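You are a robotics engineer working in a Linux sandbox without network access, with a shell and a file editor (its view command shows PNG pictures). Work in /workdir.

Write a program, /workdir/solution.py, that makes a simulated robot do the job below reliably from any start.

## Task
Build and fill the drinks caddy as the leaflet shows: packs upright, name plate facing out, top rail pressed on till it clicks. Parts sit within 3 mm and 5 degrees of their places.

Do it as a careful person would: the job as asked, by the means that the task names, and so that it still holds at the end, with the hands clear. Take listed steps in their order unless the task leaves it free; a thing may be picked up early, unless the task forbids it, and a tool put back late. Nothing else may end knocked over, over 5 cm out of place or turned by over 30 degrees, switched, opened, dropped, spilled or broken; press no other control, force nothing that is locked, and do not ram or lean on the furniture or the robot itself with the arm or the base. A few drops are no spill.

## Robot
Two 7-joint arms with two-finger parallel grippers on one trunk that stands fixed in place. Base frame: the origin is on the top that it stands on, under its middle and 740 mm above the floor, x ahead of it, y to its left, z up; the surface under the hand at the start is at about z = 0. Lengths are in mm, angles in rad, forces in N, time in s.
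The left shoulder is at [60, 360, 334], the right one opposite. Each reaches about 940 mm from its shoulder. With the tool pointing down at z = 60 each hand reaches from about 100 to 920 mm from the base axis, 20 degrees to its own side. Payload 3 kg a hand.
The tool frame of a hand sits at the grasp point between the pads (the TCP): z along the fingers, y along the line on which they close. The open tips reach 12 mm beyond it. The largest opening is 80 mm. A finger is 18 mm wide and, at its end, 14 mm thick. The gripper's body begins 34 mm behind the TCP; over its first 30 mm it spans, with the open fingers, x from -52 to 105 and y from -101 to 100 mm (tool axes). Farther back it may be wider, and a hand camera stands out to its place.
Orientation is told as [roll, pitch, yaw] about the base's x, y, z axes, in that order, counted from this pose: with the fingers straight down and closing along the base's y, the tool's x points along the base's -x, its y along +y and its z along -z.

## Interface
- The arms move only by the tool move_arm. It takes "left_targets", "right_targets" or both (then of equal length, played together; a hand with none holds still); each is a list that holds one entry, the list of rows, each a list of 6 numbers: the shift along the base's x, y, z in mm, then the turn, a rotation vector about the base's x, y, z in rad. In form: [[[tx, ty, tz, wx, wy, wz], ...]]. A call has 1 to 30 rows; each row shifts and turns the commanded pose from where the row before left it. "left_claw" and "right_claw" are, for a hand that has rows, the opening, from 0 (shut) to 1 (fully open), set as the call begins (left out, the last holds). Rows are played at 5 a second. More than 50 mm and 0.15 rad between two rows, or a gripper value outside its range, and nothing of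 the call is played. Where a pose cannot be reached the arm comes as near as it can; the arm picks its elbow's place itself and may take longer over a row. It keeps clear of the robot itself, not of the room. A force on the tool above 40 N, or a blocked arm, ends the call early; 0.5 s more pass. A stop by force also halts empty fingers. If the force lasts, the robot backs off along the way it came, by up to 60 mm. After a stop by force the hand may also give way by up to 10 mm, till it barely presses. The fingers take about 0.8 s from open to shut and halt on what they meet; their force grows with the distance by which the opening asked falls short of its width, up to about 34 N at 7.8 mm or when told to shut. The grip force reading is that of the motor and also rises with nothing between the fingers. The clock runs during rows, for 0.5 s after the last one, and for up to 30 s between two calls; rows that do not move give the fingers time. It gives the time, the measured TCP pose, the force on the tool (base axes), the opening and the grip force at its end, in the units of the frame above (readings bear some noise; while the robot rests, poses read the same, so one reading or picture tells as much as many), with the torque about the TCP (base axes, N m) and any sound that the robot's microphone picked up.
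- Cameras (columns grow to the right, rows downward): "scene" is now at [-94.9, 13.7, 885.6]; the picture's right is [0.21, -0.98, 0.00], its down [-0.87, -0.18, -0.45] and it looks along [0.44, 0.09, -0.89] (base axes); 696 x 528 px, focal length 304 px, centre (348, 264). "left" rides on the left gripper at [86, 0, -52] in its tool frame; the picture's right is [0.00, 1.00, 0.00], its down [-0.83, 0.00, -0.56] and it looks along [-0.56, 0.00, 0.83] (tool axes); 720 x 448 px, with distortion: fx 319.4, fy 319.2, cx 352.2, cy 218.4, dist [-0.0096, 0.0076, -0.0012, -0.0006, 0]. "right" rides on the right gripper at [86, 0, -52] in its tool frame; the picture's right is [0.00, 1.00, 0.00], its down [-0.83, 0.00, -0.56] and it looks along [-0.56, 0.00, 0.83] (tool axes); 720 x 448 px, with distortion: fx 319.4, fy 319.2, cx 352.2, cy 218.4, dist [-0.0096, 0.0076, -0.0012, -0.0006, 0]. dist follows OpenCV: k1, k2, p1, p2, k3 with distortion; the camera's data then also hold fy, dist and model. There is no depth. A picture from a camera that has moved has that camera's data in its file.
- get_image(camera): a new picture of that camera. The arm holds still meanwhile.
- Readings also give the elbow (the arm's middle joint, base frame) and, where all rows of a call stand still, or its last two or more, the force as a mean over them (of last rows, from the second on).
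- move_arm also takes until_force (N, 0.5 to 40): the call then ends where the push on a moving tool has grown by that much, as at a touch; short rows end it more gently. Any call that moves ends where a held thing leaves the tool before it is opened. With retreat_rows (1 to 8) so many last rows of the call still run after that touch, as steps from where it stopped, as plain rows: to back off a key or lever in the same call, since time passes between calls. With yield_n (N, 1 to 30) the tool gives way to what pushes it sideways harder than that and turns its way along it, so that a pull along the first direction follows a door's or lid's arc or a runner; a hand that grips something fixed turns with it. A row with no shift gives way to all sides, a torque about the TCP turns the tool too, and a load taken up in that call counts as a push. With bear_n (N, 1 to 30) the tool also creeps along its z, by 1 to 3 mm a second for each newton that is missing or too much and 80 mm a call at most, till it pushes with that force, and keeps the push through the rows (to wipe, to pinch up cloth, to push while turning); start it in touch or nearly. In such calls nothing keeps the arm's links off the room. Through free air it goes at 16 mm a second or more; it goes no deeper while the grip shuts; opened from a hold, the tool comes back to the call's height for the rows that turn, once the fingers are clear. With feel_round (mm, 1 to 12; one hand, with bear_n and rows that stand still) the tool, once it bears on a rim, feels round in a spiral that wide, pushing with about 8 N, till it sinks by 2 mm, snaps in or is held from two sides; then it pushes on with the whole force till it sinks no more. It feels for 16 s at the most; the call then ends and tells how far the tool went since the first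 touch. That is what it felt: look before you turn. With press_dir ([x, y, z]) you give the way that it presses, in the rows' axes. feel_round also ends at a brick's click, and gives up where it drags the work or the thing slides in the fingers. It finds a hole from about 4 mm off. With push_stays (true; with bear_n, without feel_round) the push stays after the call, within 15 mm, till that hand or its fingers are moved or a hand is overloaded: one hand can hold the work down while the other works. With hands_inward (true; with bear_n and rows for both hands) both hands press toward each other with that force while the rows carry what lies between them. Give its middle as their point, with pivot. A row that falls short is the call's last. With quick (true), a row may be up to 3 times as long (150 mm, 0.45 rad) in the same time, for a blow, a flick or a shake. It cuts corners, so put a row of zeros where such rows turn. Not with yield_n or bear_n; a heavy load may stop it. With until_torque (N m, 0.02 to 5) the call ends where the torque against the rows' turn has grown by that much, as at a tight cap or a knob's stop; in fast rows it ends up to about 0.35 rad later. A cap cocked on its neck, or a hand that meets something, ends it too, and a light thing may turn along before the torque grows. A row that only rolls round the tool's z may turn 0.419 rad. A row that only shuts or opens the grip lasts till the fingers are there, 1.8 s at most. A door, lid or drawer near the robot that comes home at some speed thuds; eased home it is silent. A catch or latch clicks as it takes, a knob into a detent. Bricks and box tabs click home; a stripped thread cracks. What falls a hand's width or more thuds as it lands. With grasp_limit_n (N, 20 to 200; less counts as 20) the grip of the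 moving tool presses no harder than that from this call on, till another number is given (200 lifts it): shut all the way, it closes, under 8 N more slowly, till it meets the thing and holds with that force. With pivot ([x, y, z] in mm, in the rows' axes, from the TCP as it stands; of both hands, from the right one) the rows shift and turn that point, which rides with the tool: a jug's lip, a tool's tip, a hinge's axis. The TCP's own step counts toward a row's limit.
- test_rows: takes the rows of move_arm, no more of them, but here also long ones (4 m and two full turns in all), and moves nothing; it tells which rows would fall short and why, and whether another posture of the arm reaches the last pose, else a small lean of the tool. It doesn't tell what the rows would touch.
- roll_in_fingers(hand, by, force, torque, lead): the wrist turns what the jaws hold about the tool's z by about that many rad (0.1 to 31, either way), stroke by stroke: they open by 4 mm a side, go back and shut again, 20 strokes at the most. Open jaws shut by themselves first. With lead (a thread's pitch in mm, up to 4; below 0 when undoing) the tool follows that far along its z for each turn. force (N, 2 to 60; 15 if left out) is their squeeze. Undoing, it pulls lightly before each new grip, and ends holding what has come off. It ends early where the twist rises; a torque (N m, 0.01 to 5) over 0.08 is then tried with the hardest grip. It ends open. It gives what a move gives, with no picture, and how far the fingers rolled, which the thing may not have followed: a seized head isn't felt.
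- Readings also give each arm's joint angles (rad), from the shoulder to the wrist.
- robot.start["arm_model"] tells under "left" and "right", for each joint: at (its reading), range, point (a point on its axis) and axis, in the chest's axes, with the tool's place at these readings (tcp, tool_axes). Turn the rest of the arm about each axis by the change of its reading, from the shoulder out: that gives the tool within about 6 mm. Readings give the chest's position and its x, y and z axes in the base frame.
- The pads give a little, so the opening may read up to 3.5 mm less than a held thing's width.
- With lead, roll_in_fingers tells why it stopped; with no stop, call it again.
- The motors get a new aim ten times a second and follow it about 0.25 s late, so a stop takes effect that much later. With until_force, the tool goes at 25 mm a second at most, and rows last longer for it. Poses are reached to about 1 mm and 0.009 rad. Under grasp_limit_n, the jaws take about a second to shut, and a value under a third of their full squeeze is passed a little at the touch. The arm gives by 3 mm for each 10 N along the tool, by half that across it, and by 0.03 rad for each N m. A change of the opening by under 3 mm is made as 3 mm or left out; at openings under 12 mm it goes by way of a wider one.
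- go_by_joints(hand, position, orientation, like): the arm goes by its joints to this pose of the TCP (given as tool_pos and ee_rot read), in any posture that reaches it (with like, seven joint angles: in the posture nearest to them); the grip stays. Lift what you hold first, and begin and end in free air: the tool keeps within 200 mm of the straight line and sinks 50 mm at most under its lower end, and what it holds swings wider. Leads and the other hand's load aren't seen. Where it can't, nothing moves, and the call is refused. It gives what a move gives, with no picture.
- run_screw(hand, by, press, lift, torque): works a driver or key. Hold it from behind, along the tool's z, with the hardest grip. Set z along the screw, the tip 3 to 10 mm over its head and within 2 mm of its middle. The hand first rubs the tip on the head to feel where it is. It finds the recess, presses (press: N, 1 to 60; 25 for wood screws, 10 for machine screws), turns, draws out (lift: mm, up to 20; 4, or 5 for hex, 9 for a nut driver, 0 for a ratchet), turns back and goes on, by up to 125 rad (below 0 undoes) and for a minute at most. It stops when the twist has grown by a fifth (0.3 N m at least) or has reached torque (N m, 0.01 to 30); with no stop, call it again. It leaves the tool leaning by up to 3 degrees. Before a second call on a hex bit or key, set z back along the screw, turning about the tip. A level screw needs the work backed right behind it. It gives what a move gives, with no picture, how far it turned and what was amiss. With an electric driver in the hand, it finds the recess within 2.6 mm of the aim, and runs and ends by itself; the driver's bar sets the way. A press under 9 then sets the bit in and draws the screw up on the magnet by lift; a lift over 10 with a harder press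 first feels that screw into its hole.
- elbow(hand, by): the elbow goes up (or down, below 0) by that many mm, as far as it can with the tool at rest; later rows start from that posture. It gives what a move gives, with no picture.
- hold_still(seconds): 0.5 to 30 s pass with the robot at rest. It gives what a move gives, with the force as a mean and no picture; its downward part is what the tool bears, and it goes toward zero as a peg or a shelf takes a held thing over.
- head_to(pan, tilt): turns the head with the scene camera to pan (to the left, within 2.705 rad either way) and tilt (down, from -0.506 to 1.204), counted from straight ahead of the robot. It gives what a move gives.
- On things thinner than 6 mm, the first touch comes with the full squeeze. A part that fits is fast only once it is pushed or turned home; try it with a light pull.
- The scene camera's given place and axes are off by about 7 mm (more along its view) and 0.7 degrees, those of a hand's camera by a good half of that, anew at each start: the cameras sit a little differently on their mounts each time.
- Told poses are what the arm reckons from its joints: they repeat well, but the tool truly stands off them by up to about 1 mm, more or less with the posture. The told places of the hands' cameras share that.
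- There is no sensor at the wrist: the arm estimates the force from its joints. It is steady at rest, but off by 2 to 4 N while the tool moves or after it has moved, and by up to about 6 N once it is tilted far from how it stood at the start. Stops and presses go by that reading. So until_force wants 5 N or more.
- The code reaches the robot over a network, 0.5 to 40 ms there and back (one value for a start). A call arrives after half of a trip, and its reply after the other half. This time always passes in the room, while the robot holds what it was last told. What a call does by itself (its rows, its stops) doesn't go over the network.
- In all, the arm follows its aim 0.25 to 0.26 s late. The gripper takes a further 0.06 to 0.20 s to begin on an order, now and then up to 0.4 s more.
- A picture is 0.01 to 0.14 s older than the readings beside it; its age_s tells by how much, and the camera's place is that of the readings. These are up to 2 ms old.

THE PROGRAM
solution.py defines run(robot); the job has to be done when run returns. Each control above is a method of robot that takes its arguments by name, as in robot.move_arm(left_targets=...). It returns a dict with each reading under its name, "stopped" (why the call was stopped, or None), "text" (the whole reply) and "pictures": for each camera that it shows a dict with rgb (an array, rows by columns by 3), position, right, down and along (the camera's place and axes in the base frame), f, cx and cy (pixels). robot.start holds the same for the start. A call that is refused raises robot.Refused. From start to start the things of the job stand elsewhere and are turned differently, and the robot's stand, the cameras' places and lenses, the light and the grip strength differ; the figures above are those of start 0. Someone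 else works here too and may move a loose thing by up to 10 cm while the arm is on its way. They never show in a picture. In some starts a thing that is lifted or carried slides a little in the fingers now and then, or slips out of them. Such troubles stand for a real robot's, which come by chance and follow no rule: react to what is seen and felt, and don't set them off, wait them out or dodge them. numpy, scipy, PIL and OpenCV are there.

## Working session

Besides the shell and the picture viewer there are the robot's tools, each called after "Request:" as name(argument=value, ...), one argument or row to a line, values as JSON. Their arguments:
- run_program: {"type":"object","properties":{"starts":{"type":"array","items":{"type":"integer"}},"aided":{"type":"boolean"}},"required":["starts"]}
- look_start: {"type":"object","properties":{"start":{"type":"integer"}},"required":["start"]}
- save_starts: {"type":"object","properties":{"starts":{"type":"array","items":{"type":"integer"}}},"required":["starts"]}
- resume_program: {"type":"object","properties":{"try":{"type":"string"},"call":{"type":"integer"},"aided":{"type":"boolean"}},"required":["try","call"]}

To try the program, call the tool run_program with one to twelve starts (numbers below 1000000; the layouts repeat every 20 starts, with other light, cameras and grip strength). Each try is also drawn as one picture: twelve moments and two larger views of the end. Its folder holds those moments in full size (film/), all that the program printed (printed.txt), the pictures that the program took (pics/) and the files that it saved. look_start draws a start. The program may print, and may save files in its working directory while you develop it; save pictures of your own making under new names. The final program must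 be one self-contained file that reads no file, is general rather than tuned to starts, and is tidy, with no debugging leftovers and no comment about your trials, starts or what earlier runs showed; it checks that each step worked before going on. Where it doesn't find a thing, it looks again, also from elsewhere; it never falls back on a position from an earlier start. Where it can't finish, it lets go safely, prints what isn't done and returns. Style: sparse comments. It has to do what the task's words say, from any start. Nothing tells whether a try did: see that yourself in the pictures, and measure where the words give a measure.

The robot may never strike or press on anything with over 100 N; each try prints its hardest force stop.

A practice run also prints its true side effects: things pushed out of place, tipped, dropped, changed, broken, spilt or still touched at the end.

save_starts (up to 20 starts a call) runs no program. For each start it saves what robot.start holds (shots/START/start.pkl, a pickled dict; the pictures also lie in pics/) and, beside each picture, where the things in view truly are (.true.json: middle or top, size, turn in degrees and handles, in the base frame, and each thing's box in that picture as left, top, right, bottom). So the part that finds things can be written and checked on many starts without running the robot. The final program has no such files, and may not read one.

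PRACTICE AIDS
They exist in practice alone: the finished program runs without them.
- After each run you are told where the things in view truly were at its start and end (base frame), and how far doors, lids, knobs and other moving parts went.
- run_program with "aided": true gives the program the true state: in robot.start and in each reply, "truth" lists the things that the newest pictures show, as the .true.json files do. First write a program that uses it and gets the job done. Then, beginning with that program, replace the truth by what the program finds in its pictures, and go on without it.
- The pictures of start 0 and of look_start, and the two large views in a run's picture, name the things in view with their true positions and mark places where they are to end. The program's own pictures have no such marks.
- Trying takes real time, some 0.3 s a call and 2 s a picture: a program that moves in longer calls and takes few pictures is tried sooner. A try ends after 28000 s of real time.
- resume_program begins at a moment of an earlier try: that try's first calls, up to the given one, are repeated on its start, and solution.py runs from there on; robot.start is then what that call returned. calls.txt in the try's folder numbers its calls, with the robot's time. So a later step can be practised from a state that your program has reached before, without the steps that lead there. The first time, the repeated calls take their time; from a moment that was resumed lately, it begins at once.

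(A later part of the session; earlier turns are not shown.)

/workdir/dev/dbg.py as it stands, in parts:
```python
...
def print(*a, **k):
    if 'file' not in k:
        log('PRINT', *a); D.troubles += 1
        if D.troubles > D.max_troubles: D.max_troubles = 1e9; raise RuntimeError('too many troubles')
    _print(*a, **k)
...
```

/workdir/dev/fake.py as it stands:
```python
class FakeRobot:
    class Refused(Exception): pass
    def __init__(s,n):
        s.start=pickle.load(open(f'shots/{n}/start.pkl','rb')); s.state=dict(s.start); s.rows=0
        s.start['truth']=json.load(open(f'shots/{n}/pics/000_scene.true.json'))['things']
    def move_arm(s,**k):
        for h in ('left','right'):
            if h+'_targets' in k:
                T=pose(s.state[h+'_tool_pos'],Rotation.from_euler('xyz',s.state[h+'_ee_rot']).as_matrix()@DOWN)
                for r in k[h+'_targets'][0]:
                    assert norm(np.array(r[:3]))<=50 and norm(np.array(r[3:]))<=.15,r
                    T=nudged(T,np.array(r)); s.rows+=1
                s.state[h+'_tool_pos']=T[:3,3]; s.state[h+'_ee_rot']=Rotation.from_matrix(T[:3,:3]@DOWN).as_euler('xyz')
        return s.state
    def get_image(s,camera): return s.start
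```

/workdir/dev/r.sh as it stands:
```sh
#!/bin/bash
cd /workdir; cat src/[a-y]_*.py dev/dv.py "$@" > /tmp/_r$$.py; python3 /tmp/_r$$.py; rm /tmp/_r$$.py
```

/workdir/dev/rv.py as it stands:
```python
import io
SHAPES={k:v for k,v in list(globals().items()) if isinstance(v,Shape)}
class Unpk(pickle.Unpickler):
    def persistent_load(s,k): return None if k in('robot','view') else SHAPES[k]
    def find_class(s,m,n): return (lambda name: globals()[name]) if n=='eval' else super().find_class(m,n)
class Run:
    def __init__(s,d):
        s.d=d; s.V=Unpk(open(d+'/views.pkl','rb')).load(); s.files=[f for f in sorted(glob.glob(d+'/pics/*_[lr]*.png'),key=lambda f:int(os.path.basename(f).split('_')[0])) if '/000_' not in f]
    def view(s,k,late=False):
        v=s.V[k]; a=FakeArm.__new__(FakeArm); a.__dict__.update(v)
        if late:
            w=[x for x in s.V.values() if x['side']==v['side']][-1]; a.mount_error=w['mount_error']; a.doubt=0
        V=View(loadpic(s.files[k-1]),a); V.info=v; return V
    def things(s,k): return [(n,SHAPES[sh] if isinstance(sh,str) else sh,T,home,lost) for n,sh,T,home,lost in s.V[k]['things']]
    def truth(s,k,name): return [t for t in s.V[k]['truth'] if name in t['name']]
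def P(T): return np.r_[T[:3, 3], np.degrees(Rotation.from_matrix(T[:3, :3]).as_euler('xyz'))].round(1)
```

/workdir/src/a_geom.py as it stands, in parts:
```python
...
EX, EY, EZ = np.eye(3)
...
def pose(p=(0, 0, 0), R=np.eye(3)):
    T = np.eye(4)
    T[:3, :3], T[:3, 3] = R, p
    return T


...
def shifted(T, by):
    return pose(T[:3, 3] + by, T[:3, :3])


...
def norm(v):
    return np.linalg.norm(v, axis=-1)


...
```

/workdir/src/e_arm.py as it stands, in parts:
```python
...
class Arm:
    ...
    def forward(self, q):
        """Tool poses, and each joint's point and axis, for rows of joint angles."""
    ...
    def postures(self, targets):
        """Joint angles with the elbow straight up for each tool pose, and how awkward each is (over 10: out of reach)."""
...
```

View /workdir/runs/017_start30/film.png

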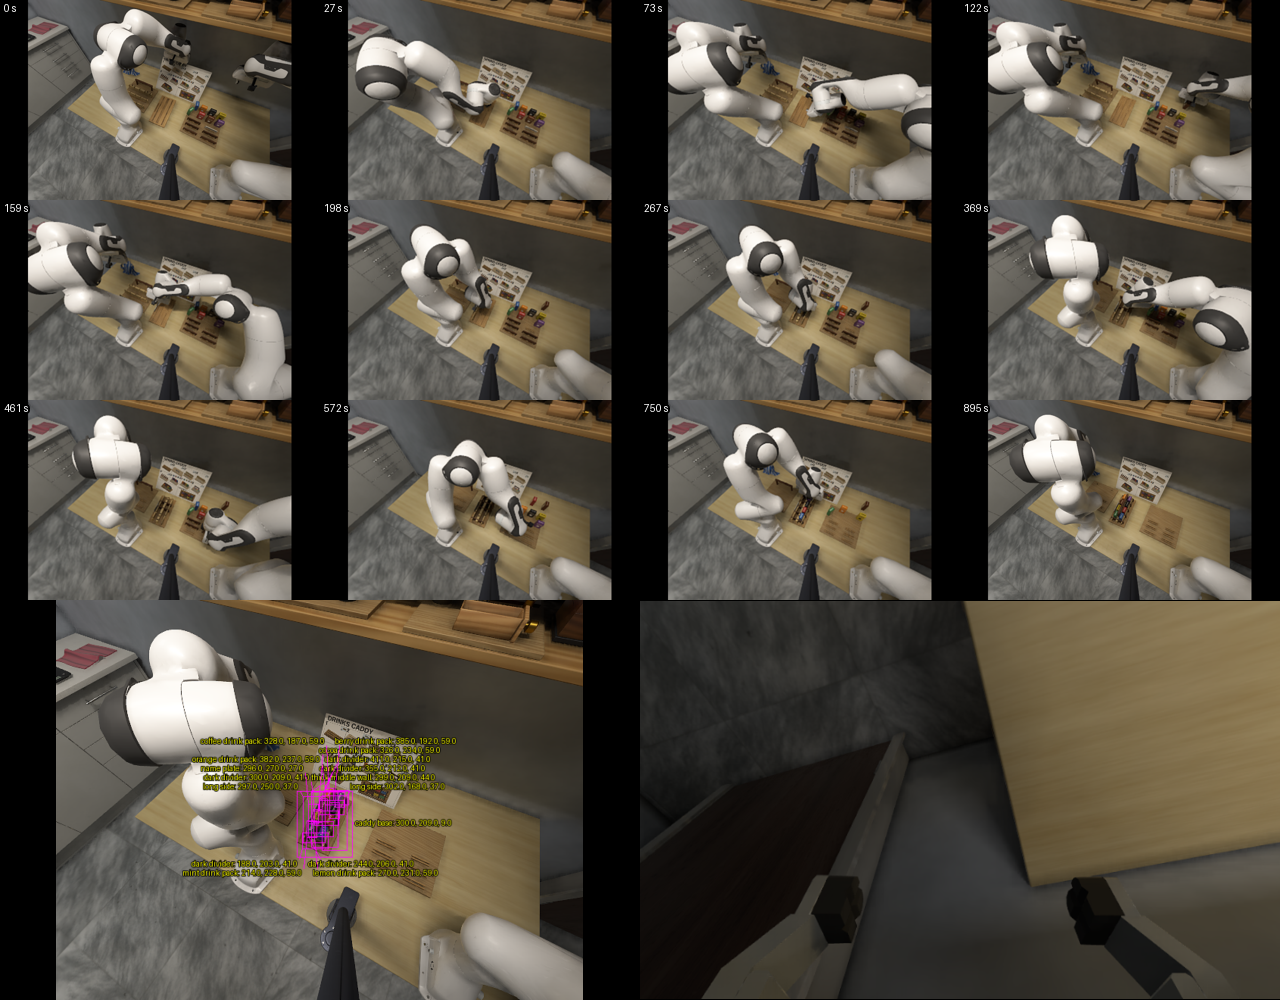

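```bash
cd /workdir; grep -v "lag" runs/017_start30/log.txt | tail -42 | cut -c1-330; grep -v "lag" runs/017_start31/log.txt | tail -12 | cut -c1-330
```

```text
[386 852s r1567] grasp orange pic 92 sup 0.88 change in tool [-0.71  0.07  0.12 -0.    0.36  0.08] at [ 383.8  238.8  110.8   -0.3    0.1 -177.2] truth orange drink pack [383.0, 238.0, 152.0] d=[ 0.7  0.6 -0.2] yaw 3.0 tilt 0
[386 852s r1568] spot base pic 92 True sup 0.79 [ 300.3  210.     0.1    0.     0.  -176.9] moved [ 0.08  0.34 -0.45  0.    0.   -0.06] truth caddy base [300.0, 209.0, 9.0] d=[0.3 1.  0.1] yaw -177.0 tilt 0
[387 854s r1572]     move_arm l 7 {'until_force': 10} p [381.1, 236.9, 153.6] F [-1.1, 0.6, 1.4] w 25.2 gf 40.2  
[387 854s r1572] align from [ 0.22  0.54 -7.04  0.17  0.15 -0.04]
[388 856s r1574]     move_arm l 5 {} p [381.3, 237.3, 147.2] F [-0.8, -1.1, 1.5] w 25.2 gf 39.6  
[388 856s r1574] align to [ 0.02  0.14 -0.64  0.17  0.15 -0.15]
[389 860s r1581]     move_arm l 17 {'until_force': 12} p [381.7, 237.1, 94.8] F [-3.0, 1.2, 10.4] w 25.2 gf 40.1  
[389 860s r1581] crept to [-84.1 -23.1  17.2   0.   -0.2   0.2]
[389 860s r1581] let go orange on base [-84.1 -23.1  17.2   0.   -0.2   0.2]
[390 862s r1584]     move_arm l 1 {'left_claw': 0.36} p [381.9, 237.1, 94.9] F [-0.7, 0.9, 1.3] w 29.0 gf 0.0  
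[391 863s r1585]     move_arm l 4 {} p [381.7, 237.7, 132.7] F [-0.1, -0.1, -0.1] w 29.0 gf 0.0  
[392 863s r1587] spot base pic 93 True sup 0.79 [ 300.5  209.8    0.3    0.     0.  -176.9] moved [ 0.17 -0.14  0.21  0.    0.   -0.02] truth caddy base [300.0, 209.0, 9.0] d=[0.5 0.8 0.3] yaw -177.0 tilt 0
[392 863s r1587] CHECKED orange True truth orange drink pack [382.0, 237.0, 59.0] d=[1.1 0.9 0.3] yaw 3.0 tilt 0
[392 863s r1587] === INSTALL top rail
[392 863s r1587] TAKE top rail left [442.8 485.6  10.6   0.2   0.2  89.9] grasp [  0.    0.   64.9 180.  -11.5 180. ] w 15.2 cost 0.7 goal [300.5 209.8  64.3   0.    0.    3.1]
[393 867s r1591]     move_arm l 16 {'left_claw': 0.34} p [443.2, 485.5, 116.1] F [-0.6, -0.4, 2.7] w 26.2 gf 0.0  
[394 867s r1593] spot top rail pic 94 True sup 0.88 [442.8 487.   10.2  -0.   -0.   89.9] moved [-0.06  1.4  -0.37  0.24 -0.19 -0.06] truth orange drink pack [382.0, 237.0, 59.0] d=[ 60.8 250.  -12.6] yaw 3.0 tilt 0
[394 867s r1593] close on top rail left [442.8 487.   10.2  -0.   -0.   89.9] grasp [  0.    0.   64.9 180.  -11.5 180. ] truth orange drink pack [382.0, 237.0, 59.0] d=[ 60.8 250.  -12.6] yaw 3.0 tilt 0
[395 869s r1595]     move_arm l 4 {'until_force': 10} p [443.4, 486.3, 87.2] F [-1.3, 1.1, 2.6] w 26.2 gf 0.1  
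[396 870s r1596]     move_arm l 3 {'until_force': 10} p [442.7, 487.0, 75.9] F [-0.9, 1.2, 2.7] w 26.2 gf 0.0  
[397 871s r1598]     move_arm l 1 {'left_claw': 0.0} p [443.1, 487.2, 76.4] F [-1.1, 0.9, 3.3] w 15.4 gf 40.2  
[397 871s r1598] closed True [  0.3   0.   65.8 180.  -11.8 180. ]
[398 873s r1601]     move_arm l 4 {} p [443.0, 487.4, 115.4] F [-1.4, -0.5, -0.2] w 15.4 gf 39.9  
[398 873s r1601] taken True
[399 878s r1612]     move_arm l 20 {} p [300.1, 209.5, 185.8] F [0.4, -0.1, -0.3] w 15.4 gf 40.3  
[400 878s r1613] grasp top rail pic 95 sup 0.79 change in tool [ 0.16  0.07 -0.13  0.    0.33  0.05] at [299.9 209.9 119.9  -0.3   0.1   3.1] truth cocoa drink pack [326.0, 234.0, 59.0] d=[-26.  -23.9  97.1] yaw 3.0 tilt 0
[400 878s r1613] spot base pic 95 True sup 0.84 [ 300.4  209.9   -0.3    0.     0.  -176.8] moved [-0.05  0.04 -0.62  0.    0.    0.12] truth caddy base [300.0, 209.0, 9.0] d=[ 0.4  0.9 -0.3] yaw -177.0 tilt 0
[401 879s r1615]     move_arm l 2 {'until_force': 10} p [301.1, 210.1, 176.2] F [0.0, -0.9, 0.7] w 15.4 gf 40.3  
[401 879s r1615] align from [-0.7  -0.7  -6.49  0.35 -0.09  0.17]
[402 880s r1617]     move_arm l 5 {} p [300.8, 209.2, 169.5] F [0.3, -1.0, 0.4] w 15.4 gf 40.2  
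[402 880s r1617] align to [-0.39  0.2   0.21 -0.08 -0.34 -0.31]
[403 883s r1625]     move_arm l 12 {'until_force': 12} p [300.7, 209.2, 139.3] F [0.1, -0.4, 2.5] w 15.4 gf 40.5  
[403 883s r1625] crept to [  -0.5    0.4   73.6   -0.1   -0.2 -179.9]
[404 887s r1636]     move_arm l 17 {'until_force': 35} p [301.6, 209.2, 130.1] F [-0.6, -0.6, 5.1] w 15.4 gf 39.5 STOP in row 17 (left hand): touch heard: snap
[404 887s r1636] let go top rail on base [  -1.3    0.4   64.4   -0.1   -0.1 -180. ]
[405 888s r1638]     move_arm l 1 {'left_claw': 0.27} p [300.5, 209.2, 129.8] F [-0.1, -0.1, 3.5] w 21.3 gf 0.0  
[406 890s r1640]     move_arm l 4 {} p [300.1, 209.0, 169.9] F [-0.6, -1.1, 0.4] w 21.3 gf 0.0  
[407 892s r1643]     move_arm l 8 {'left_claw': 1.0} p [305.1, 206.3, 243.9] F [-0.6, 0.0, -0.1] w 80.1 gf 0.0  
[408 892s r1644] spot base pic 96 True sup 0.84 [ 299.7  209.4   -0.     0.     0.  -176.8] moved [-0.7  -0.45  0.29  0.    0.   -0.03] truth caddy base [300.0, 209.0, 9.0] d=[-0.3  0.4 -0. ] yaw -177.0 tilt 0
[408 892s r1644] CHECKED top rail True truth cocoa drink pack [326.0, 234.0, 59.0] d=[-26.3 -24.6  41.2] yaw 3.0 tilt 0
[409 895s r1649]     move_arm l 13 {} p [359.6, 649.9, 290.2] F [-1.5, -1.1, 1.0] w 80.1 gf 0.1  
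[409 895s r1649] END
[428 911s r1683] align to [ 0.32  0.22  0.63 -0.01 -0.    0.11]
[429 914s r1689]     move_arm l 12 {'until_force': 12} p [315.8, 181.3, 140.4] F [-0.1, -4.0, 6.7] w 15.6 gf 39.3  
[429 914s r1689] crept to [ 0.3 -0.2 75.5 -0.   0.5 -0.1]
[430 918s r1700]     move_arm l 18 {'until_force': 35} p [316.3, 181.4, 128.7] F [1.2, -4.5, 0.3] w 15.6 gf 39.2 STOP in row 18 (left hand): touch heard: snap
[430 918s r1700] let go top rail on base [ 0.9  0.4 63.8  0.1 -0.2 -0.1]
[431 920s r1702]     move_arm l 1 {'left_claw': 0.27} p [316.0, 182.3, 128.4] F [1.3, -2.7, 0.0] w 21.6 gf 0.1  
[432 921s r1704]     move_arm l 4 {} p [315.6, 182.7, 169.0] F [1.2, -1.8, -0.3] w 21.6 gf 0.1  
[433 923s r1707]     move_arm l 8 {'left_claw': 1.0} p [318.9, 176.7, 244.3] F [0.0, -1.7, 0.5] w 80.0 gf 0.1  
[434 923s r1712] spot base pic 100 True sup 0.77 [316.6 182.5  -0.1   0.    0.  -95.8] moved [ 0.26  0.46 -0.08  0.    0.    0.11] truth caddy base [316.0, 182.0, 9.0] d=[ 0.6  0.5 -0.1] yaw -96.0 tilt 0
[434 923s r1712] CHECKED top rail True truth coffee drink pack [342.0, 206.0, 59.0] d=[-25.4 -23.5  41.1] yaw -96.0 tilt 0
[435 927s r1715]     move_arm l 13 {} p [359.8, 650.5, 289.3] F [1.3, -1.2, 0.4] w 80.0 gf 0.1  
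[435 927s r1715] END
```

```bash
cd /workdir && grep -v "  lag" runs/017_start25/log.txt | sed -n '/INSTALL name/,$p' | cut -c1-420 | head -70
```

```text
[45 85s r151] === INSTALL name plate
[46 105s r166]     move_arm r 13 {'right_claw': 1.0} p [366.8, -280.3, 198.2] F [0.2, 0.7, -1.9] w 80.0 gf 0.1  
[47 105s r168] spot name plate pic 22 True sup 0.90 [ 306.2 -302.2   10.1    0.    -0.    86.9] moved [-1.13 -0.27 -0.34 -0.03  0.08  0.06] truth name plate [309.0, -303.0, 27.0] d=[-2.8  0.8  0.1] yaw -93.0 tilt 0
[47 105s r169] TAKE berry right [ 352.7 -367.1    9.8   -0.1   -0.2    5.8] grasp [   0.     0.    72.  -180.    11.5  -90. ] w 46.0 cost 2.1 goal [ 568. -250.    0.    0.    0.   90.]
[48 110s r174]     move_arm r 16 {'right_claw': 0.72} p [353.2, -364.9, 121.7] F [0.9, 1.5, -2.5] w 58.0 gf 0.2  
[49 110s r175] spot berry pic 23 True sup 0.82 [ 352.2 -367.3   10.1   -0.1   -0.1    5.1] moved [-0.55 -0.24  0.3  -0.09  0.04 -0.64] truth berry drink pack [354.0, -369.0, 51.0] d=[-1.9  1.8  0.1] yaw 5.0 tilt 0
[49 110s r175] close on berry right [ 352.2 -367.3   10.1   -0.1   -0.1    5.1] grasp [   0.     0.    72.  -180.    11.5  -90. ] truth berry drink pack [354.0, -369.0, 51.0] d=[-1.9  1.8  0.1] yaw 5.0 tilt 0
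[50 112s r177]     move_arm r 4 {'until_force': 10} p [352.3, -365.5, 95.0] F [2.1, 0.0, -1.2] w 58.0 gf 0.0  
[51 113s r179]     move_arm r 3 {'until_force': 10} p [352.3, -365.7, 82.3] F [1.6, 1.7, -0.7] w 58.0 gf 0.1  
[52 115s r182]     move_arm r 1 {'right_claw': 0.0} p [352.1, -365.9, 82.6] F [0.9, 1.3, 0.6] w 44.9 gf 32.7  
[52 115s r182] closed True [  -0.    -0.4   72.  -180.    11.4  -90. ]
[53 116s r185]     move_arm r 4 {} p [351.8, -365.4, 122.1] F [-0.2, -0.1, -1.7] w 44.9 gf 32.8  
[53 116s r185] taken True
[53 116s r185] SET DOWN berry [ 568. -250.    0.    0.    0.   90.]
[54 120s r194]     move_arm r 17 {} p [567.1, -249.9, 97.2] F [0.8, 2.0, -2.4] w 44.9 gf 32.7  
[55 120s r196] grasp berry pic 24 sup 0.77 change in tool [ 1.3  -0.33 -0.25  0.03  0.43 -0.24] at [ 566.3 -249.9   25.3   -0.5   -0.5   90.3] truth berry drink pack [570.0, -251.0, 66.0] d=[-4.1  0.8  0.3] yaw 90.0 tilt 0
[56 123s r201]     move_arm r 10 {'until_force': 7} p [565.9, -249.6, 72.9] F [0.2, 0.7, -0.5] w 44.9 gf 32.7 STOP in row 10 (right hand): touch 
[56 123s r201] let go berry on base [-180.3  444.2    0.5   -0.     0.1 -112.5]
[57 124s r203]     move_arm r 1 {'right_claw': 0.82} p [565.9, -249.6, 72.9] F [0.4, 0.9, -0.7] w 65.9 gf 0.0  
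[58 125s r204]     move_arm r 4 {} p [566.3, -249.4, 112.9] F [0.8, 0.3, -0.2] w 65.9 gf 0.0  
[59 125s r206] spot berry pic 25 True sup 0.86 [ 565.  -249.5    0.3   -0.1   -0.1   90.6] moved [-2.99  0.02  0.29  0.11 -0.14  0.56] truth berry drink pack [568.0, -250.0, 41.0] d=[-3.1  0.4  0.3] yaw 90.0 tilt 0
[59 125s r208] TAKE cocoa right [ 363.1 -302.6   10.4   -0.     0.1  100.1] grasp [  0.    0.   72.  180.  -11.5 180. ] w 26.0 cost 0.8 goal [ 427. -450.    0.    0.    0.    0.]
[60 131s r215]     move_arm r 15 {'right_claw': 0.47} p [363.4, -300.9, 122.4] F [0.1, 1.6, -2.5] w 37.9 gf 0.1  
[61 131s r217] spot cocoa pic 26 True sup 0.79 [ 362.8 -302.2    9.3   -0.1    0.1   99.4] moved [-0.29  0.43 -1.05  0.03 -0.06 -0.78] truth cocoa drink pack [365.0, -304.0, 51.0] d=[-2.2  1.8 -0.7] yaw -80.0 tilt 0
[61 131s r217] close on cocoa right [ 362.8 -302.2    9.3   -0.1    0.1   99.4] grasp [  0.    0.   72.  180.  -11.5 180. ] truth cocoa drink pack [365.0, -304.0, 51.0] d=[-2.2  1.8 -0.7] yaw -80.0 tilt 0
[62 133s r220]     move_arm r 4 {'until_force': 10} p [362.8, -300.7, 93.6] F [0.4, 0.4, -0.9] w 37.9 gf 0.0  
[63 134s r222]     move_arm r 3 {'until_force': 10} p [363.0, -300.2, 80.9] F [2.2, 0.8, -1.5] w 37.9 gf 0.1  
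[64 135s r224]     move_arm r 1 {'right_claw': 0.0} p [362.9, -300.2, 80.8] F [2.2, 1.0, -1.5] w 25.2 gf 33.1  
[64 135s r224] closed True [  0.2   0.   71.6 180.  -11.6 180. ]
[65 137s r228]     move_arm r 4 {} p [362.9, -300.4, 120.4] F [2.0, 0.3, -1.4] w 25.2 gf 33.1  
[65 137s r228] taken True
[65 137s r228] SET DOWN cocoa [ 427. -450.    0.    0.    0.    0.]
[66 141s r240]     move_arm r 19 {} p [429.0, -450.0, 96.2] F [0.1, 1.9, -0.7] w 25.2 gf 32.7  
[67 141s r241] grasp cocoa pic 27 sup 0.69 change in tool [ 1.73 -0.52  0.37  0.34  0.41 -0.23] at [ 425.8 -450.2   24.3   -0.3   -0.     0.2] truth cocoa drink pack [425.0, -451.0, 66.0] d=[ 0.8  1.  -0.7] yaw -180.0 tilt 1
[68 144s r246]     move_arm r 10 {'until_force': 7} p [430.6, -450.6, 70.9] F [0.9, 0.4, -0.1] w 25.2 gf 33.2 STOP in row 10 (right hand): touch 
[68 144s r246] let go cocoa on base [ 27.3 575.    0.1  -0.3   0.2 156.8]
[69 145s r248]     move_arm r 1 {'right_claw': 0.57} p [430.5, -450.5, 70.8] F [0.9, 0.4, -1.1] w 46.2 gf 0.1  
[70 146s r249]     move_arm r 4 {} p [430.1, -450.5, 110.7] F [1.7, 1.1, -1.9] w 46.2 gf 0.0  
[71 146s r250] spot cocoa pic 28 True sup 0.84 [ 426.3 -451.    -0.7   -0.     0.1   -0.3] moved [-0.96 -0.36 -0.71 -0.04  0.08 -0.29] truth cocoa drink pack [427.0, -452.0, 41.0] d=[-0.6  1.  -0.7] yaw 180.0 tilt 0
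[71 146s r251] TAKE name plate right [ 306.2 -302.2   10.1    0.    -0.    86.9] grasp [-32.    0.   27.  180.   21.8 180. ] w 4.2 cost 6.0 goal [ 205.9  146.1   10.5   -0.1    0.1 -157.2]
[72 152s r257]     move_arm r 18 {'right_claw': 0.2} p [305.2, -332.8, 77.3] F [0.3, -0.1, -0.2] w 16.2 gf 0.1  
[73 152s r259] spot name plate pic 29 True sup 0.87 [ 306.9 -303.1   10.5   -0.     0.    86.7] moved [ 0.65 -0.85  0.47 -0.03 -0.03 -0.26] truth name plate [309.0, -303.0, 27.0] d=[-2.1 -0.1  0.5] yaw -93.0 tilt 0
[73 152s r259] close on name plate right [ 306.9 -303.1   10.5   -0.     0.    86.7] grasp [-32.    0.   27.  180.   21.8 180. ] truth name plate [309.0, -303.0, 27.0] d=[-2.1 -0.1  0.5] yaw -93.0 tilt 0
[74 154s r260]     move_arm r 4 {'until_force': 10} p [305.0, -333.2, 50.9] F [1.7, 0.2, -1.6] w 16.2 gf 0.1  
[75 155s r261]     move_arm r 3 {'until_force': 10} p [305.4, -333.6, 38.5] F [0.7, 1.2, -0.8] w 16.2 gf 0.1  
[76 156s r263]     move_arm r 1 {'right_claw': 0.0} p [305.5, -333.5, 38.4] F [2.4, 1.1, -1.6] w 3.5 gf 32.6  
[76 156s r263] closed True [-32.    0.   27.  180.   21.6 180. ]
[77 157s r266]     move_arm r 4 {} p [305.8, -334.4, 78.2] F [2.7, 0.6, -0.4] w 3.5 gf 32.6  
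[77 157s r266] taken True
[78 159s r271]     move_arm r 25 {} p [306.0, -334.3, 78.9] F [0.6, -1.2, -1.4] w 3.5 gf 33.4  right hand out of reach, approached as far as the arm can: row 1 (row 1: joint 4 at its end (1 is at the shoulder); short by 29.0 mm and 0.0 rad)
[78 159s r271] go failed right [ 235.3  158.5  147.6 -179.9   21.5   22.9] at [ 305.6 -335.8   78.1 -179.8   21.6  -93.4] q [-1.2  -0.62  1.46  3.04  1.58  0.97 -2.72] planned [ 1.17  0.39  0.    2.01  0.3   1.04 -2.56]
[78 159s r271] PRINT name plate: the right hand fell short
[78 159s r271] INSPECT name plate [-32.    0.   27.  180.   21.6 180. ]
[79 161s r275]     move_arm r 21 {} p [306.9, -333.8, 82.0] F [1.3, 1.2, -0.7] w 3.5 gf 33.1  right hand out of reach, approached as far as the arm can: row 1 (row 1: joint 4 at its end (1 is at the shoulder); short by 27.0 mm and 0.0 rad)
[79 161s r275] go failed right [ 560.  -190.   200.   153.8  -10.3 -175. ] at [ 306.5 -335.3   81.2  179.7   21.5  -93.6] q [-1.19 -0.67  1.46  3.03  1.57  1.02 -2.69] planned [ 0.2   0.19  0.    2.19  0.59  0.97 -0.23]
[79 161s r275] PRINT name plate: the right hand fell short
[79 161s r275] INSPECT name plate [-32.    0.   27.  180.   21.6 180. ]
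[80 162s r280]     move_arm r 21 {} p [308.6, -334.5, 85.4] F [0.4, -0.4, -1.4] w 3.5 gf 32.9  right hand out of reach, approached as far as the arm can: row 1 (row 1: joint 4 at its end (1 is at the shoulder); short by 27.0 mm and 0.0 rad)
[80 162s r280] go failed right [ 560.  -190.   200.   153.8  -10.3 -175. ] at [ 308.2 -336.    84.6  179.7   21.5  -93.5] q [-1.19 -0.73  1.46  3.03  1.57  1.07 -2.68] planned [ 0.2   0.19  0.    2.19  0.59  0.97 -0.23]
[80 162s r280] PRINT name plate: the right hand fell short
[80 162s r280] INSPECT name plate [-32.    0.   27.  180.   21.6 180. ]
[81 164s r285]     move_arm r 20 {} p [310.0, -334.3, 89.5] F [1.7, 1.6, -0.3] w 3.5 gf 32.9  right hand out of reach, approached as far as the arm can: row 1 (row 1: joint 4 at its end (1 is at the shoulder); short by 25.0 mm and 0.0 rad)
[81 164s r285] go failed right [ 560.  -190.   200.   153.8  -10.3 -175. ] at [ 309.6 -335.8   88.7  179.7   21.5  -93.6] q [-1.18 -0.79  1.45  3.03  1.58  1.14 -2.67] planned [ 0.2   0.19  0.    2.19  0.59  0.97 -0.23]
[81 164s r285] PRINT name plate: the right hand fell short
[81 164s r285] INSPECT name plate [-32.    0.   27.  180.   21.6 180. ]
[82 166s r290]     move_arm r 20 {} p [311.0, -334.8, 96.2] F [0.4, 0.9, -2.1] w 3.5 gf 32.9  right hand out of reach, approached as far as the arm can: row 1 (row 1: joint 4 at its end (1 is at the shoulder); short by 24.0 mm and 0.0 rad)
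[82 166s r290] go failed right [ 560.  -190.   200.   153.8  -10.3 -175. ] at [ 310.6 -336.3   95.4  179.7   21.5  -93.6] q [-1.17 -0.88  1.45  3.04  1.58  1.23 -2.65] planned [ 0.2   0.19  0.    2.19  0.59  0.97 -0.23]
[82 166s r290] PRINT name plate: the right hand fell short
[82 166s r290] INSPECT name plate [-32.    0.   27.  180.   21.6 180. ]
[83 168s r293]     move_arm r 20 {} p [312.9, -335.2, 105.1] F [-0.3, 2.0, -0.6] w 3.5 gf 32.9  right hand out of reach, approached as far as the arm can: row 1 (row 1: joint 4 at its end (1 is at the shoulder); short by 21.0 mm and 0.0 rad)
```

```bash
cd /workdir && grep -v "  lag" runs/017_start30/log.txt | grep -B14 -A12 "PRINT" | cut -c1-380 | head -90
```

```text
[156 361s r636] taken True
[157 369s r648]     move_arm r 30 {} p [355.5, 190.3, 131.1] F [0.4, -0.9, 1.7] w 5.2 gf 40.1  
[158 369s r650] grasp divider pic 46 sup 0.75 change in tool [ 0.33 -0.03  0.42 -0.09 -0.14  0.21] at [352.6 212.1  88.4  -0.3   0.1 -87.1] truth dark divider [354.0, 211.0, 111.0] d=[-1.3  1.1  0.4] yaw -177.0 tilt 0
[158 369s r650] spot base pic 46 True sup 0.86 [ 297.2  208.7    0.7    0.     0.  -176.6] moved [-2.18  0.12  0.68  0.    0.    0.05] truth caddy base [299.0, 208.0, 9.0] d=[-1.8  0.7  0.7] yaw -177.0 tilt 0
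[159 370s r652]     move_arm r 3 {'until_force': 10} p [353.5, 191.4, 119.9] F [-2.9, -1.2, 1.2] w 5.2 gf 40.6  
[159 370s r652] align from [-0.51 -0.24 -7.65  0.06  0.22  0.05]
[160 372s r656]     move_arm r 5 {} p [353.3, 191.0, 112.7] F [-2.4, -1.1, 1.2] w 5.2 gf 39.6  
[161 373s r659]     move_arm r 5 {} p [352.8, 190.9, 111.9] F [-2.8, -0.9, 1.2] w 5.2 gf 40.0  
[161 373s r659] align to [0.19 0.26 0.35 0.17 0.22 0.05]
[162 376s r665]     move_arm r 19 {'until_force': 12} p [352.7, 192.4, 84.3] F [0.2, -2.5, 3.9] w 5.2 gf 40.1 STOP in row 14 (right hand): touch 
[162 376s r665] crept to [-55.9  -1.4  40.1   0.2   0.2  90.1]
[163 394s r707]     move_arm r 1 {'bear_n': 10, 'feel_round': 3, 'press_dir': [0, 0, -1]} p [349.2, 192.3, 84.1] F [2.1, -7.8, 8.2] w 5.2 gf 40.4  the right tool went since the first touch: [-4.0, 0.1, -0.2]
[163 394s r707] felt to [-51.7  -0.6  39.5  -0.   -1.   91.5]
[164 395s r711]     move_arm r 5 {} p [346.3, 193.4, 128.7] F [-3.0, -2.2, -2.7] w 5.2 gf 39.7  
[164 395s r711] PRINT divider: it stopped 21 mm above its place
[164 395s r711] INSPECT divider [  22.6   -0.1   42.6 -179.8   21.7    0.2]
[165 402s r721]     move_arm r 20 {} p [558.8, -187.7, 196.2] F [0.9, -1.5, 0.6] w 5.2 gf 40.2  
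[165 402s r721] go failed right [ 560.  -190.   200.   153.8  -10.3 -175. ] at [ 556.8 -188.9  195.8  153.2  -10.1 -173.9] q [ 0.51  0.21 -0.32  2.18  0.67  1.   -0.3 ] planned [ 0.2   0.19  0.    2.19  0.59  0.97 -0.23]
[165 402s r721] PRINT divider: the right hand fell short
[165 402s r721] INSPECT divider [  22.6   -0.1   42.6 -179.8   21.7    0.2]
[166 404s r726]     move_arm r 3 {} p [560.1, -188.1, 198.1] F [0.1, -1.4, 0.6] w 5.2 gf 39.8  
[167 409s r738]     move_arm l 21 {'left_claw': 1.0} p [509.8, -68.6, 289.0] F [-3.8, -0.6, 1.0] w 80.1 gf 0.1  
[169 409s r746] grasp divider pic 48 sup 0.66 change in tool [-0.29 -0.08  0.59 -0.06 -0.13 -0.31] at [ 554.2 -168.1  155.4  -30.4  -28.3 -163.9] truth dark divider [567.0, -176.0, 173.0] d=[-0.5 -0.7 -0.1] yaw 91.0 tilt 40
[170 416s r755]     move_arm l 20 {} p [359.9, 649.4, 289.7] F [-0.6, 0.2, -0.5] w 80.1 gf 0.1  
[170 416s r755] inspected [  22.    -0.2   42.2 -179.9   20.6   -0.1]
[171 422s r765]     move_arm r 20 {} p [351.0, 192.3, 129.0] F [0.8, -2.3, 0.5] w 5.2 gf 39.9  
[172 422s r766] grasp divider pic 49 sup 0.82 change in tool [ 0.08  0.17  0.23 -0.06  0.04  0.24] at [347.8 213.3  86.4  -0.2  -0.1 -86.4] truth dark divider [350.0, 212.0, 109.0] d=[-2.1  1.3  0.4] yaw -176.0 tilt 0
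[172 422s r766] spot base pic 49 True sup 0.82 [ 296.9  208.3    0.4    0.     0.  -176.8] moved [-0.25 -0.43 -0.24  0.    0.   -0.18] truth caddy base [299.0, 208.0, 9.0] d=[-2.1  0.3  0.4] yaw -177.0 tilt 0
[173 423s r768]     move_arm r 3 {'until_force': 10} p [351.9, 191.4, 117.1] F [-1.0, -1.4, 2.4] w 5.2 gf 40.1  
[173 423s r768] align from [ 0.73 -0.26 -5.36  0.02 -0.24 -0.38]
[174 425s r770]     move_arm r 5 {} p [351.7, 191.2, 110.7] F [-0.2, -1.5, 0.4] w 5.2 gf 40.3  
--
[254 588s r1057] grasp divider pic 65 sup 0.67 change in tool [-1.55 -0.03 -0.26 -0.03  0.1   0.3 ] at [242.5 204.5  88.1   0.1   0.1 -87.1] truth dark divider [243.0, 197.0, 111.0] d=[-0.6  7.4  0.1] yaw -177.0 tilt 0
[254 588s r1057] spot base pic 65 True sup 0.78 [ 298.3  208.5   -0.1    0.     0.  -176.9] moved [-0.61 -0.26 -0.07  0.    0.   -0.09] truth caddy base [299.0, 208.0, 9.0] d=[-0.7  0.5 -0.1] yaw -177.0 tilt 0
[255 590s r1059]     move_arm l 3 {'until_force': 10} p [240.1, 229.1, 117.5] F [-1.2, -0.7, 1.4] w 5.2 gf 40.0  
[255 590s r1059] align from [ 0.44  0.57 -7.51 -0.1   0.07  0.24]
[256 591s r1061]     move_arm l 5 {} p [240.0, 229.7, 110.5] F [-0.9, -0.7, 1.9] w 5.2 gf 40.0  
[257 592s r1064]     move_arm l 5 {} p [240.8, 230.0, 110.1] F [-0.6, -0.2, 2.1] w 5.2 gf 40.3  
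[258 594s r1067]     move_arm l 5 {} p [240.1, 229.4, 109.3] F [-1.3, 0.0, 0.2] w 5.2 gf 39.9  
[259 596s r1070]     move_arm l 5 {} p [240.3, 229.9, 110.4] F [-0.9, 0.0, -0.1] w 5.2 gf 39.7  
[259 596s r1070] align to [ 0.24 -0.23 -0.41  0.12  0.29  0.04]
[260 599s r1076]     move_arm l 17 {'until_force': 12} p [240.9, 229.8, 82.2] F [-1.0, 0.5, 2.6] w 5.2 gf 40.1 STOP in row 13 (left hand): touch 
[260 599s r1076] crept to [55.4 -0.  40.3  0.3 -0.1 90. ]
[261 608s r1101]     move_arm l 1 {'bear_n': 10, 'feel_round': 3, 'press_dir': [0, 0, -1]} p [242.4, 232.6, 82.3] F [-0.1, 0.9, -0.7] w 5.2 gf 40.0 STOP in row 1 (left hand): it sank and bears again, or is held from two sides the left tool went since the first touch: [1.5, 2.9, -0.1]
[261 608s r1101] felt to [54.3 -2.6 40.4 -0.5 -0.3 90.1]
[262 609s r1105]     move_arm l 5 {} p [242.2, 232.5, 129.9] F [0.4, 1.0, -1.2] w 5.2 gf 39.6  
[262 609s r1105] PRINT divider: it stopped 22 mm above its place
[262 609s r1105] INSPECT divider [ -24.3   -0.2   41.7  179.9  -21.7 -179.7]
[263 615s r1118]     move_arm l 21 {} p [559.7, -190.7, 200.3] F [-1.8, 0.5, 1.4] w 5.2 gf 40.1  
[264 619s r1127]     move_arm r 20 {'right_claw': 1.0} p [581.0, -341.0, 239.3] F [-0.7, -2.2, 0.5] w 80.1 gf 0.1  
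[266 619s r1136] grasp divider pic 67 sup 0.88 change in tool [-1.37  0.02 -0.24  0.04  0.06 -0.18] at [ 602.7 -169.7  183.   -14.1  -30.5   36.9] truth dark divider [591.0, -173.0, 201.0] d=[-0.7  1.   1.3] yaw -60.0 tilt 33
[267 626s r1146]     move_arm r 19 {} p [362.4, -649.4, 290.0] F [0.7, 0.8, 0.4] w 80.1 gf 0.1  
[267 626s r1146] inspected [ -31.5   -0.1   39.4  179.9  -21.7 -179.9]
[268 631s r1156]     move_arm l 22 {} p [240.7, 236.1, 127.8] F [-0.4, 0.0, 0.5] w 5.2 gf 39.7  
[269 631s r1158] grasp divider pic 68 sup 0.74 change in tool [-0.14 -0.04 -0.03  0.02  0.05  0.07] at [242.9 205.1  88.4  -0.   -0.1 -86.9] truth dark divider [242.0, 205.0, 110.0] d=[0.9 0.2 1.4] yaw -177.0 tilt 0
[269 631s r1158] spot base pic 68 True sup 0.86 [ 299.9  209.3    0.     0.     0.  -176.8] moved [1.55 0.88 0.09 0.   0.   0.16] truth caddy base [300.0, 209.0, 9.0] d=[-0.1  0.3  0. ] yaw -177.0 tilt 0
[270 633s r1161]     move_arm l 3 {'until_force': 10} p [241.9, 237.5, 114.7] F [-0.2, 0.4, 1.3] w 5.2 gf 39.9  
[270 633s r1161] align from [-0.24  0.26 -6.91  0.08  0.01  0.14]
[271 634s r1163]     move_arm l 5 {} p [241.9, 237.9, 107.9] F [0.6, 0.8, 1.2] w 5.2 gf 40.2  
```

```bash
cd /workdir && sed -n 70,80p runs/017_start25/calls.txt | cut -c1-300; cat > /tmp/t.py <<'E'
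r=FakeRobot(5); a=Arm(r,'right')
q=np.array([[-1.2,-0.62,1.46,3.04,1.58,0.97,-2.72]])
T,pts,ax=a.forward(q); print(P(T[0])); print(pts[0].round()); 
wc=lambda pts,ax: pts[4]+ax[4]*((pts[5]-pts[4])@ax[4])
print('wrist centre',wc(pts[0],ax[0]),norm(wc(pts[0],ax[0])-a.shoulder), a.shoulder)
T0=pose((305.6,-335.8,78.1),Rotation.from_euler('xyz',[-179.8,21.6,-93.4],degrees=True).as_matrix())
for dz in (-40,0,30,70,120,170):
    qq,c=a.postures([shifted(T0,EZ*dz)]); T,pts,ax=a.forward(qq); print(dz,qq.round(2),c,norm(wc(pts[0],ax[0])-a.shoulder).round())
E
dev/r.sh dev/rv.py dev/fake.py /tmp/t.py
```

```text
70 146.1 s move_arm
71 146.1 s get_image
72 151.8 s move_arm
73 151.9 s get_image
74 153.7 s move_arm
75 154.8 s move_arm
76 155.8 s move_arm
77 157.1 s move_arm
78 159.1 s move_arm
79 160.8 s move_arm
80 162.3 s move_arm
[ 303.7 -335.3   77.8 -180.    21.7  -93.6]
[[  60. -360.  334.]
 [  60. -360.  334.]
 [  -6. -189.  591.]
 [  73. -166.  596.]
 [ 267. -335.  300.]
 [ 267. -335.  300.]
 [ 301. -372.  171.]]
wrist centre [ 267.46  -334.838  299.884] 211.55461829480055 [  60.144 -359.976  333.7  ]
-40 [[ 0.13  0.11  0.    2.95  1.57  0.37 -2.94]] [0.861] 240.0
0 [[ 0.1  -0.13  0.    3.06  1.24  0.39 -2.6 ]] [1.581] 204.0
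30 [[ 0.05 -0.32  0.    3.13  0.95  0.47 -2.35]] [2.315] 182.0
70 [[-0.03 -0.57  0.    3.17  0.67  0.63 -2.11]] [100.] 169.0
120 [[-0.1  -0.81  0.    3.15  0.5   0.87 -1.95]] [100.] 175.0
170 [[-0.14 -0.95  0.    3.08  0.43  1.08 -1.87]] [1.532] 197.0
```

```bash
cd /workdir && grep -v "  lag" runs/017_start31/log.txt | sed -n '/INSTALL berry/,/INSTALL [^bc]/p' | grep -v "move_arm\|align" | cut -c1-300 | head -70
```

```text
[243 542s r972] === INSTALL berry
[243 542s r973] TAKE berry right [ 567.3 -250.4   -0.5    0.     0.     0. ] grasp [  0.    0.   77.  180.   11.5  -0. ] w 26.0 cost 1.6 goal [348.4 261.9  18.7   0.    0.  -95.5]
[245 549s r982] spot berry pic 61 True sup 0.86 [ 565.4 -250.4   -0.3   -0.     0.     0.1] moved [-1.88 -0.04  0.26 -0.03 -0.03  0.06] truth berry drink pack [566.0, -249.0, 41.0] d=[-0.6 -1.4 -0.3] yaw 0.0 tilt 0
[245 549s r982] close on berry right [ 565.4 -250.4   -0.3   -0.     0.     0.1] grasp [  0.    0.   77.  180.   11.5  -0. ] truth berry drink pack [566.0, -249.0, 41.0] d=[-0.6 -1.4 -0.3] yaw 0.0 tilt 0
[248 553s r986] closed True [ -0.3   0.   77.1 180.   11.4  -0. ]
[249 554s r989] taken True
[251 562s r1007] grasp berry pic 62 sup 0.70 change in tool [ 0.24  0.25 -0.55 -0.05  0.27  0.26] at [346.5 260.9 111.1   0.1  -0.3 -95.5] truth berry drink pack [346.0, 261.0, 152.0] d=[0.5 0.1 0.1] yaw -95.0 tilt 1
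[251 562s r1007] spot base pic 62 True sup 0.80 [316.9 180.9   0.4   0.    0.  -95.6] moved [ 0.04  0.41 -0.34  0.    0.   -0.13] truth caddy base [316.0, 182.0, 9.0] d=[ 0.9 -1.1  0.4] yaw -96.0 tilt 0
[255 568s r1021] crept to [-84.1  23.9  63.1   0.   -0.2   0.2]
[256 588s r1079] felt to [-89.2  26.7  17.7  -0.4   0.4   1.5]
[256 588s r1079] let go berry on base [-89.2  26.7  17.7  -0.4   0.4   1.5]
[259 591s r1085] spot base pic 63 True sup 0.74 [316.8 181.7   0.4   0.    0.  -95.7] moved [-0.14  0.74 -0.01  0.    0.   -0.09] truth caddy base [316.0, 182.0, 9.0] d=[ 0.8 -0.3  0.4] yaw -96.0 tilt 0
[259 591s r1085] CHECKED berry False truth berry drink pack [349.0, 266.0, 59.0] d=[ 0.3 -1.  -0.3] yaw -95.0 tilt 0
[259 591s r1085] PRINT berry: it does not sit in its place
[259 591s r1085] TAKE berry right [349.2 264.7  17.7  -0.1  -0.4 -94.6] grasp [  0.    0.   72.  180.   21.8  90. ] w 46.0 cost 1.7 goal [348.6 262.9  18.4   0.    0.  -95.7]
[261 596s r1091] spot berry pic 64 True sup 0.77 [348.1 264.2  18.    0.1   0.  -95.3] moved [-1.05 -0.56  0.26  0.44 -0.23 -0.75] truth berry drink pack [349.0, 266.0, 59.0] d=[-0.9 -1.8 -0. ] yaw -95.0 tilt 0
[261 596s r1091] close on berry right [348.1 264.2  18.    0.1   0.  -95.3] grasp [  0.    0.   72.  180.   21.8  90. ] truth berry drink pack [349.0, 266.0, 59.0] d=[-0.9 -1.8 -0. ] yaw -95.0 tilt 0
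[264 600s r1098] closed True [  0.    0.6  72.7 180.   21.6  90. ]
[265 602s r1101] taken True
[267 603s r1104] grasp berry pic 65 sup 0.77 change in tool [ 0.13 -0.2  -0.68  0.05  0.38 -0.22] at [350.3 257.6 107.2   0.9   0.4 -96.6] truth berry drink pack [351.0, 259.0, 148.0] d=[-1.4 -1.6  0.2] yaw -97.0 tilt 0
[267 603s r1105] spot base pic 65 True sup 0.79 [317.  181.3   0.5   0.    0.  -95.6] moved [ 0.2  -0.33  0.12  0.    0.    0.1 ] truth caddy base [316.0, 182.0, 9.0] d=[ 1.  -0.7  0.5] yaw -96.0 tilt 0
[271 612s r1120] crept to [-84.2  23.5  17.7   0.3   0.   -0.4]
[271 612s r1120] let go berry on base [-84.2  23.5  17.7   0.3   0.   -0.4]
[274 615s r1127] spot base pic 66 True sup 0.74 [316.2 180.4   0.3   0.    0.  -95.7] moved [-0.8  -0.93 -0.19  0.    0.   -0.03] truth caddy base [316.0, 182.0, 9.0] d=[ 0.2 -1.6  0.3] yaw -96.0 tilt 0
[274 615s r1127] CHECKED berry False truth berry drink pack [350.0, 261.0, 59.0] d=[-2.4 -1.9 -0.4] yaw -96.0 tilt 0
[274 615s r1127] PRINT berry: it does not sit in its place
[274 615s r1127] TAKE berry right [347.6 259.1  17.6  -0.    0.  -95.3] grasp [  0.    0.   72.  180.   21.8  90. ] w 46.0 cost 1.7 goal [347.9 261.7  18.3   0.    0.  -95.7]
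[276 617s r1131] spot berry pic 67 True sup 0.84 [348.3 259.2  18.    0.1  -0.1 -96.2] moved [ 0.72  0.11  0.37 -0.15 -0.12 -0.96] truth berry drink pack [350.0, 261.0, 59.0] d=[-1.8 -1.7 -0. ] yaw -96.0 tilt 0
[276 617s r1131] close on berry right [348.3 259.2  18.    0.1  -0.1 -96.2] grasp [  0.    0.   72.  180.   21.8  90. ] truth berry drink pack [350.0, 261.0, 59.0] d=[-1.8 -1.7 -0. ] yaw -96.0 tilt 0
[279 621s r1138] closed True [  0.    0.   73.5 180.   21.9  90. ]
[280 623s r1142] taken True
[282 624s r1147] grasp berry pic 68 sup 0.53 change in tool [-0.7  -1.03 -0.42  0.14 -0.17 -0.77] at [349.1 258.3 107.1   0.3   0.6 -96.3] truth berry drink pack [351.0, 259.0, 149.0] d=[-2.2 -1.1 -0.9] yaw -97.0 tilt 1
[282 624s r1147] PRINT berry: it may have slid in the fingers
[282 624s r1147] INSPECT berry [  0.5   0.3  72.8 179.6  21.7  89.2]
[286 637s r1178] grasp berry pic 70 sup 0.70 change in tool [-0.69 -0.05 -0.16  0.05 -0.09 -0.32] at [ 520.4 -166.6  143.    33.9  -25.    90.1] truth berry drink pack [542.0, -180.0, 174.0] d=[ 1.3 -1.  -0.1] yaw 90.0 tilt 41
[287 644s r1189] inspected [  0.3  -0.3  72.1 179.4  22.   88.8]
[289 650s r1205] grasp berry pic 71 sup 0.66 change in tool [-0.26  0.42  0.04  0.06  0.08 -0.13] at [347.9 256.9 108.3   0.6   0.2 -96.1] truth berry drink pack [349.0, 259.0, 149.0] d=[-1.5 -2.1  0.3] yaw -97.0 tilt 0
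[289 650s r1205] spot base pic 71 True sup 0.82 [316.3 179.9   0.1   0.    0.  -95.5] moved [ 0.09 -0.52 -0.18  0.    0.    0.13] truth caddy base [316.0, 182.0, 9.0] d=[ 0.3 -2.1  0.1] yaw -96.0 tilt 0
[292 656s r1218] crept to [-84.   23.7  64.5   0.2   0.   -0.1]
[293 663s r1238] felt to [-88.4  22.6  18.5  -0.2   0.1  -0.1]
[293 663s r1238] let go berry on base [-88.4  22.6  18.5  -0.2   0.1  -0.1]
[296 665s r1243] spot base pic 72 True sup 0.78 [316.4 180.5   0.2   0.    0.  -95.6] moved [ 0.09  0.64  0.03  0.    0.   -0.12] truth caddy base [316.0, 182.0, 9.0] d=[ 0.4 -1.5  0.2] yaw -96.0 tilt 0
[296 665s r1243] CHECKED berry True truth berry drink pack [348.0, 264.0, 59.0] d=[ 0.  -2.2  0.2] yaw -97.0 tilt 0
[296 665s r1244] === INSTALL coffee
[296 665s r1245] TAKE coffee right [ 442.8 -166.2   10.2   -0.1    0.1   89.6] grasp [  0.    0.   72.  180.   11.5 180. ] w 26.0 cost 0.9 goal [342.5 206.1  18.2   0.    0.   84.4]
[298 672s r1252] spot coffee pic 73 True sup 0.75 [ 439.5 -165.    10.     0.     0.1   89.4] moved [-3.29  1.14 -0.22 -0.01  0.11 -0.29] truth coffee drink pack [439.0, -165.0, 51.0] d=[ 0.5  0.1 -0. ] yaw -91.0 tilt 0
[298 672s r1252] close on coffee right [ 439.5 -165.    10.     0.     0.1   89.4] grasp [  0.    0.   72.  180.   11.5 180. ] truth coffee drink pack [439.0, -165.0, 51.0] d=[ 0.5  0.1 -0. ] yaw -91.0 tilt 0
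[301 676s r1257] closed True [ -0.7   0.   72.  180.   11.4 180. ]
[302 677s r1259] taken True
[304 681s r1269] grasp coffee pic 74 sup 0.67 change in tool [-1.3  -0.24  0.34  0.08 -0.16 -0.31] at [341.  206.2 110.3  -0.3  -0.1  84.8] truth coffee drink pack [340.0, 206.0, 152.0] d=[ 0.8  0.1 -0.7] yaw -95.0 tilt 0
[304 681s r1269] spot base pic 74 True sup 0.74 [316.8 180.9   0.4   0.    0.  -95.6] moved [0.42 0.37 0.25 0.   0.   0.  ] truth caddy base [316.0, 182.0, 9.0] d=[ 0.8 -1.1  0.4] yaw -96.0 tilt 0
[307 689s r1283] crept to [ -28.3   23.9   17.5   -0.3   -0.1 -180. ]
[307 689s r1283] let go coffee on base [ -28.3   23.9   17.5   -0.3   -0.1 -180. ]
[310 692s r1288] spot base pic 75 True sup 0.58 [316.6 180.8   0.1   0.    0.  -95.6] moved [-0.24 -0.15 -0.33  0.    0.    0.05] truth caddy base [316.0, 182.0, 9.0] d=[ 0.6 -1.2  0.1] yaw -96.0 tilt 0
[310 692s r1288] CHECKED coffee False truth coffee drink pack [341.0, 206.0, 59.0] d=[-0.3  1.5 -1.5] yaw -96.0 tilt 0
[310 692s r1288] PRINT coffee: it does not sit in its place
[310 692s r1289] TAKE coffee right [340.5 208.   16.5   0.3  -0.6  84.6] grasp [  0.    0.   72.  180.   11.5 180. ] w 26.0 cost 0.5 goal [342.7 206.3  18.1   0.    0.   84.4]
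[312 693s r1293] spot coffee pic 76 True sup 0.81 [340.9 206.4  17.7   0.   -0.1  84.6] moved [ 0.36 -1.57  1.23 -0.56 -0.26 -0.06] truth coffee drink pack [341.0, 206.0, 59.0] d=[-0.1  0.3 -0.3] yaw -96.0 tilt 0
[312 693s r1293] close on coffee right [340.9 206.4  17.7   0.   -0.1  84.6] grasp [  0.    0.   72.  180.   11.5 180. ] truth coffee drink pack [341.0, 206.0, 59.0] d=[-0.1  0.3 -0.3] yaw -96.0 tilt 0
[315 698s r1298] closed True [  0.4   0.   72.2 180.   11.1 180. ]
[316 699s r1301] taken True
[318 700s r1306] grasp coffee pic 77 sup 0.71 change in tool [-0.72 -0.15  0.13  0.09 -0.11 -0.11] at [340.4 205.3 109.5  -0.1   0.   84.6] truth coffee drink pack [340.0, 205.0, 151.0] d=[ 0.4  0.3 -0.5] yaw -96.0 tilt 0
[318 700s r1306] spot base pic 77 True sup 0.81 [316.5 180.4   0.2   0.    0.  -95.8] moved [-0.06 -0.39  0.14  0.    0.   -0.18] truth caddy base [316.0, 182.0, 9.0] d=[ 0.5 -1.6  0.2] yaw -96.0 tilt 0
[322 709s r1324] crept to [-28.9  24.   17.2   0.2  -0.2 179.9]
[322 709s r1324] let go coffee on base [-28.9  24.   17.2   0.2  -0.2 179.9]
[325 712s r1330] spot base pic 78 True sup 0.70 [316.1 181.2  -0.4   0.    0.  -95.8] moved [-0.4   0.81 -0.61  0.    0.   -0.06] truth caddy base [316.0, 182.0, 9.0] d=[ 0.1 -0.8 -0.4] yaw -96.0 tilt 0
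[325 712s r1330] CHECKED coffee True truth coffee drink pack [342.0, 205.0, 59.0] d=[ 0.3  1.6 -0.4] yaw -96.0 tilt 0
[325 712s r1331] === INSTALL chai
[325 712s r1332] TAKE chai right [377.4 -93.6  10.5  -0.2   0.1  89.2] grasp [  0.   0.  72. 180.   0. 180.] w 26.0 cost 0.3 goal [336.6 150.9  17.6   0.    0.   84.2]
[327 717s r1337] spot chai pic 79 True sup 0.84 [374.2 -92.    9.4  -0.    0.1  89.1] moved [-3.25  1.63 -1.09  0.    0.16 -0.03] truth cocoa drink pack [373.0, -164.0, 51.0] d=[ 1.1 72.1 -0.6] yaw -91.0 tilt 0
```

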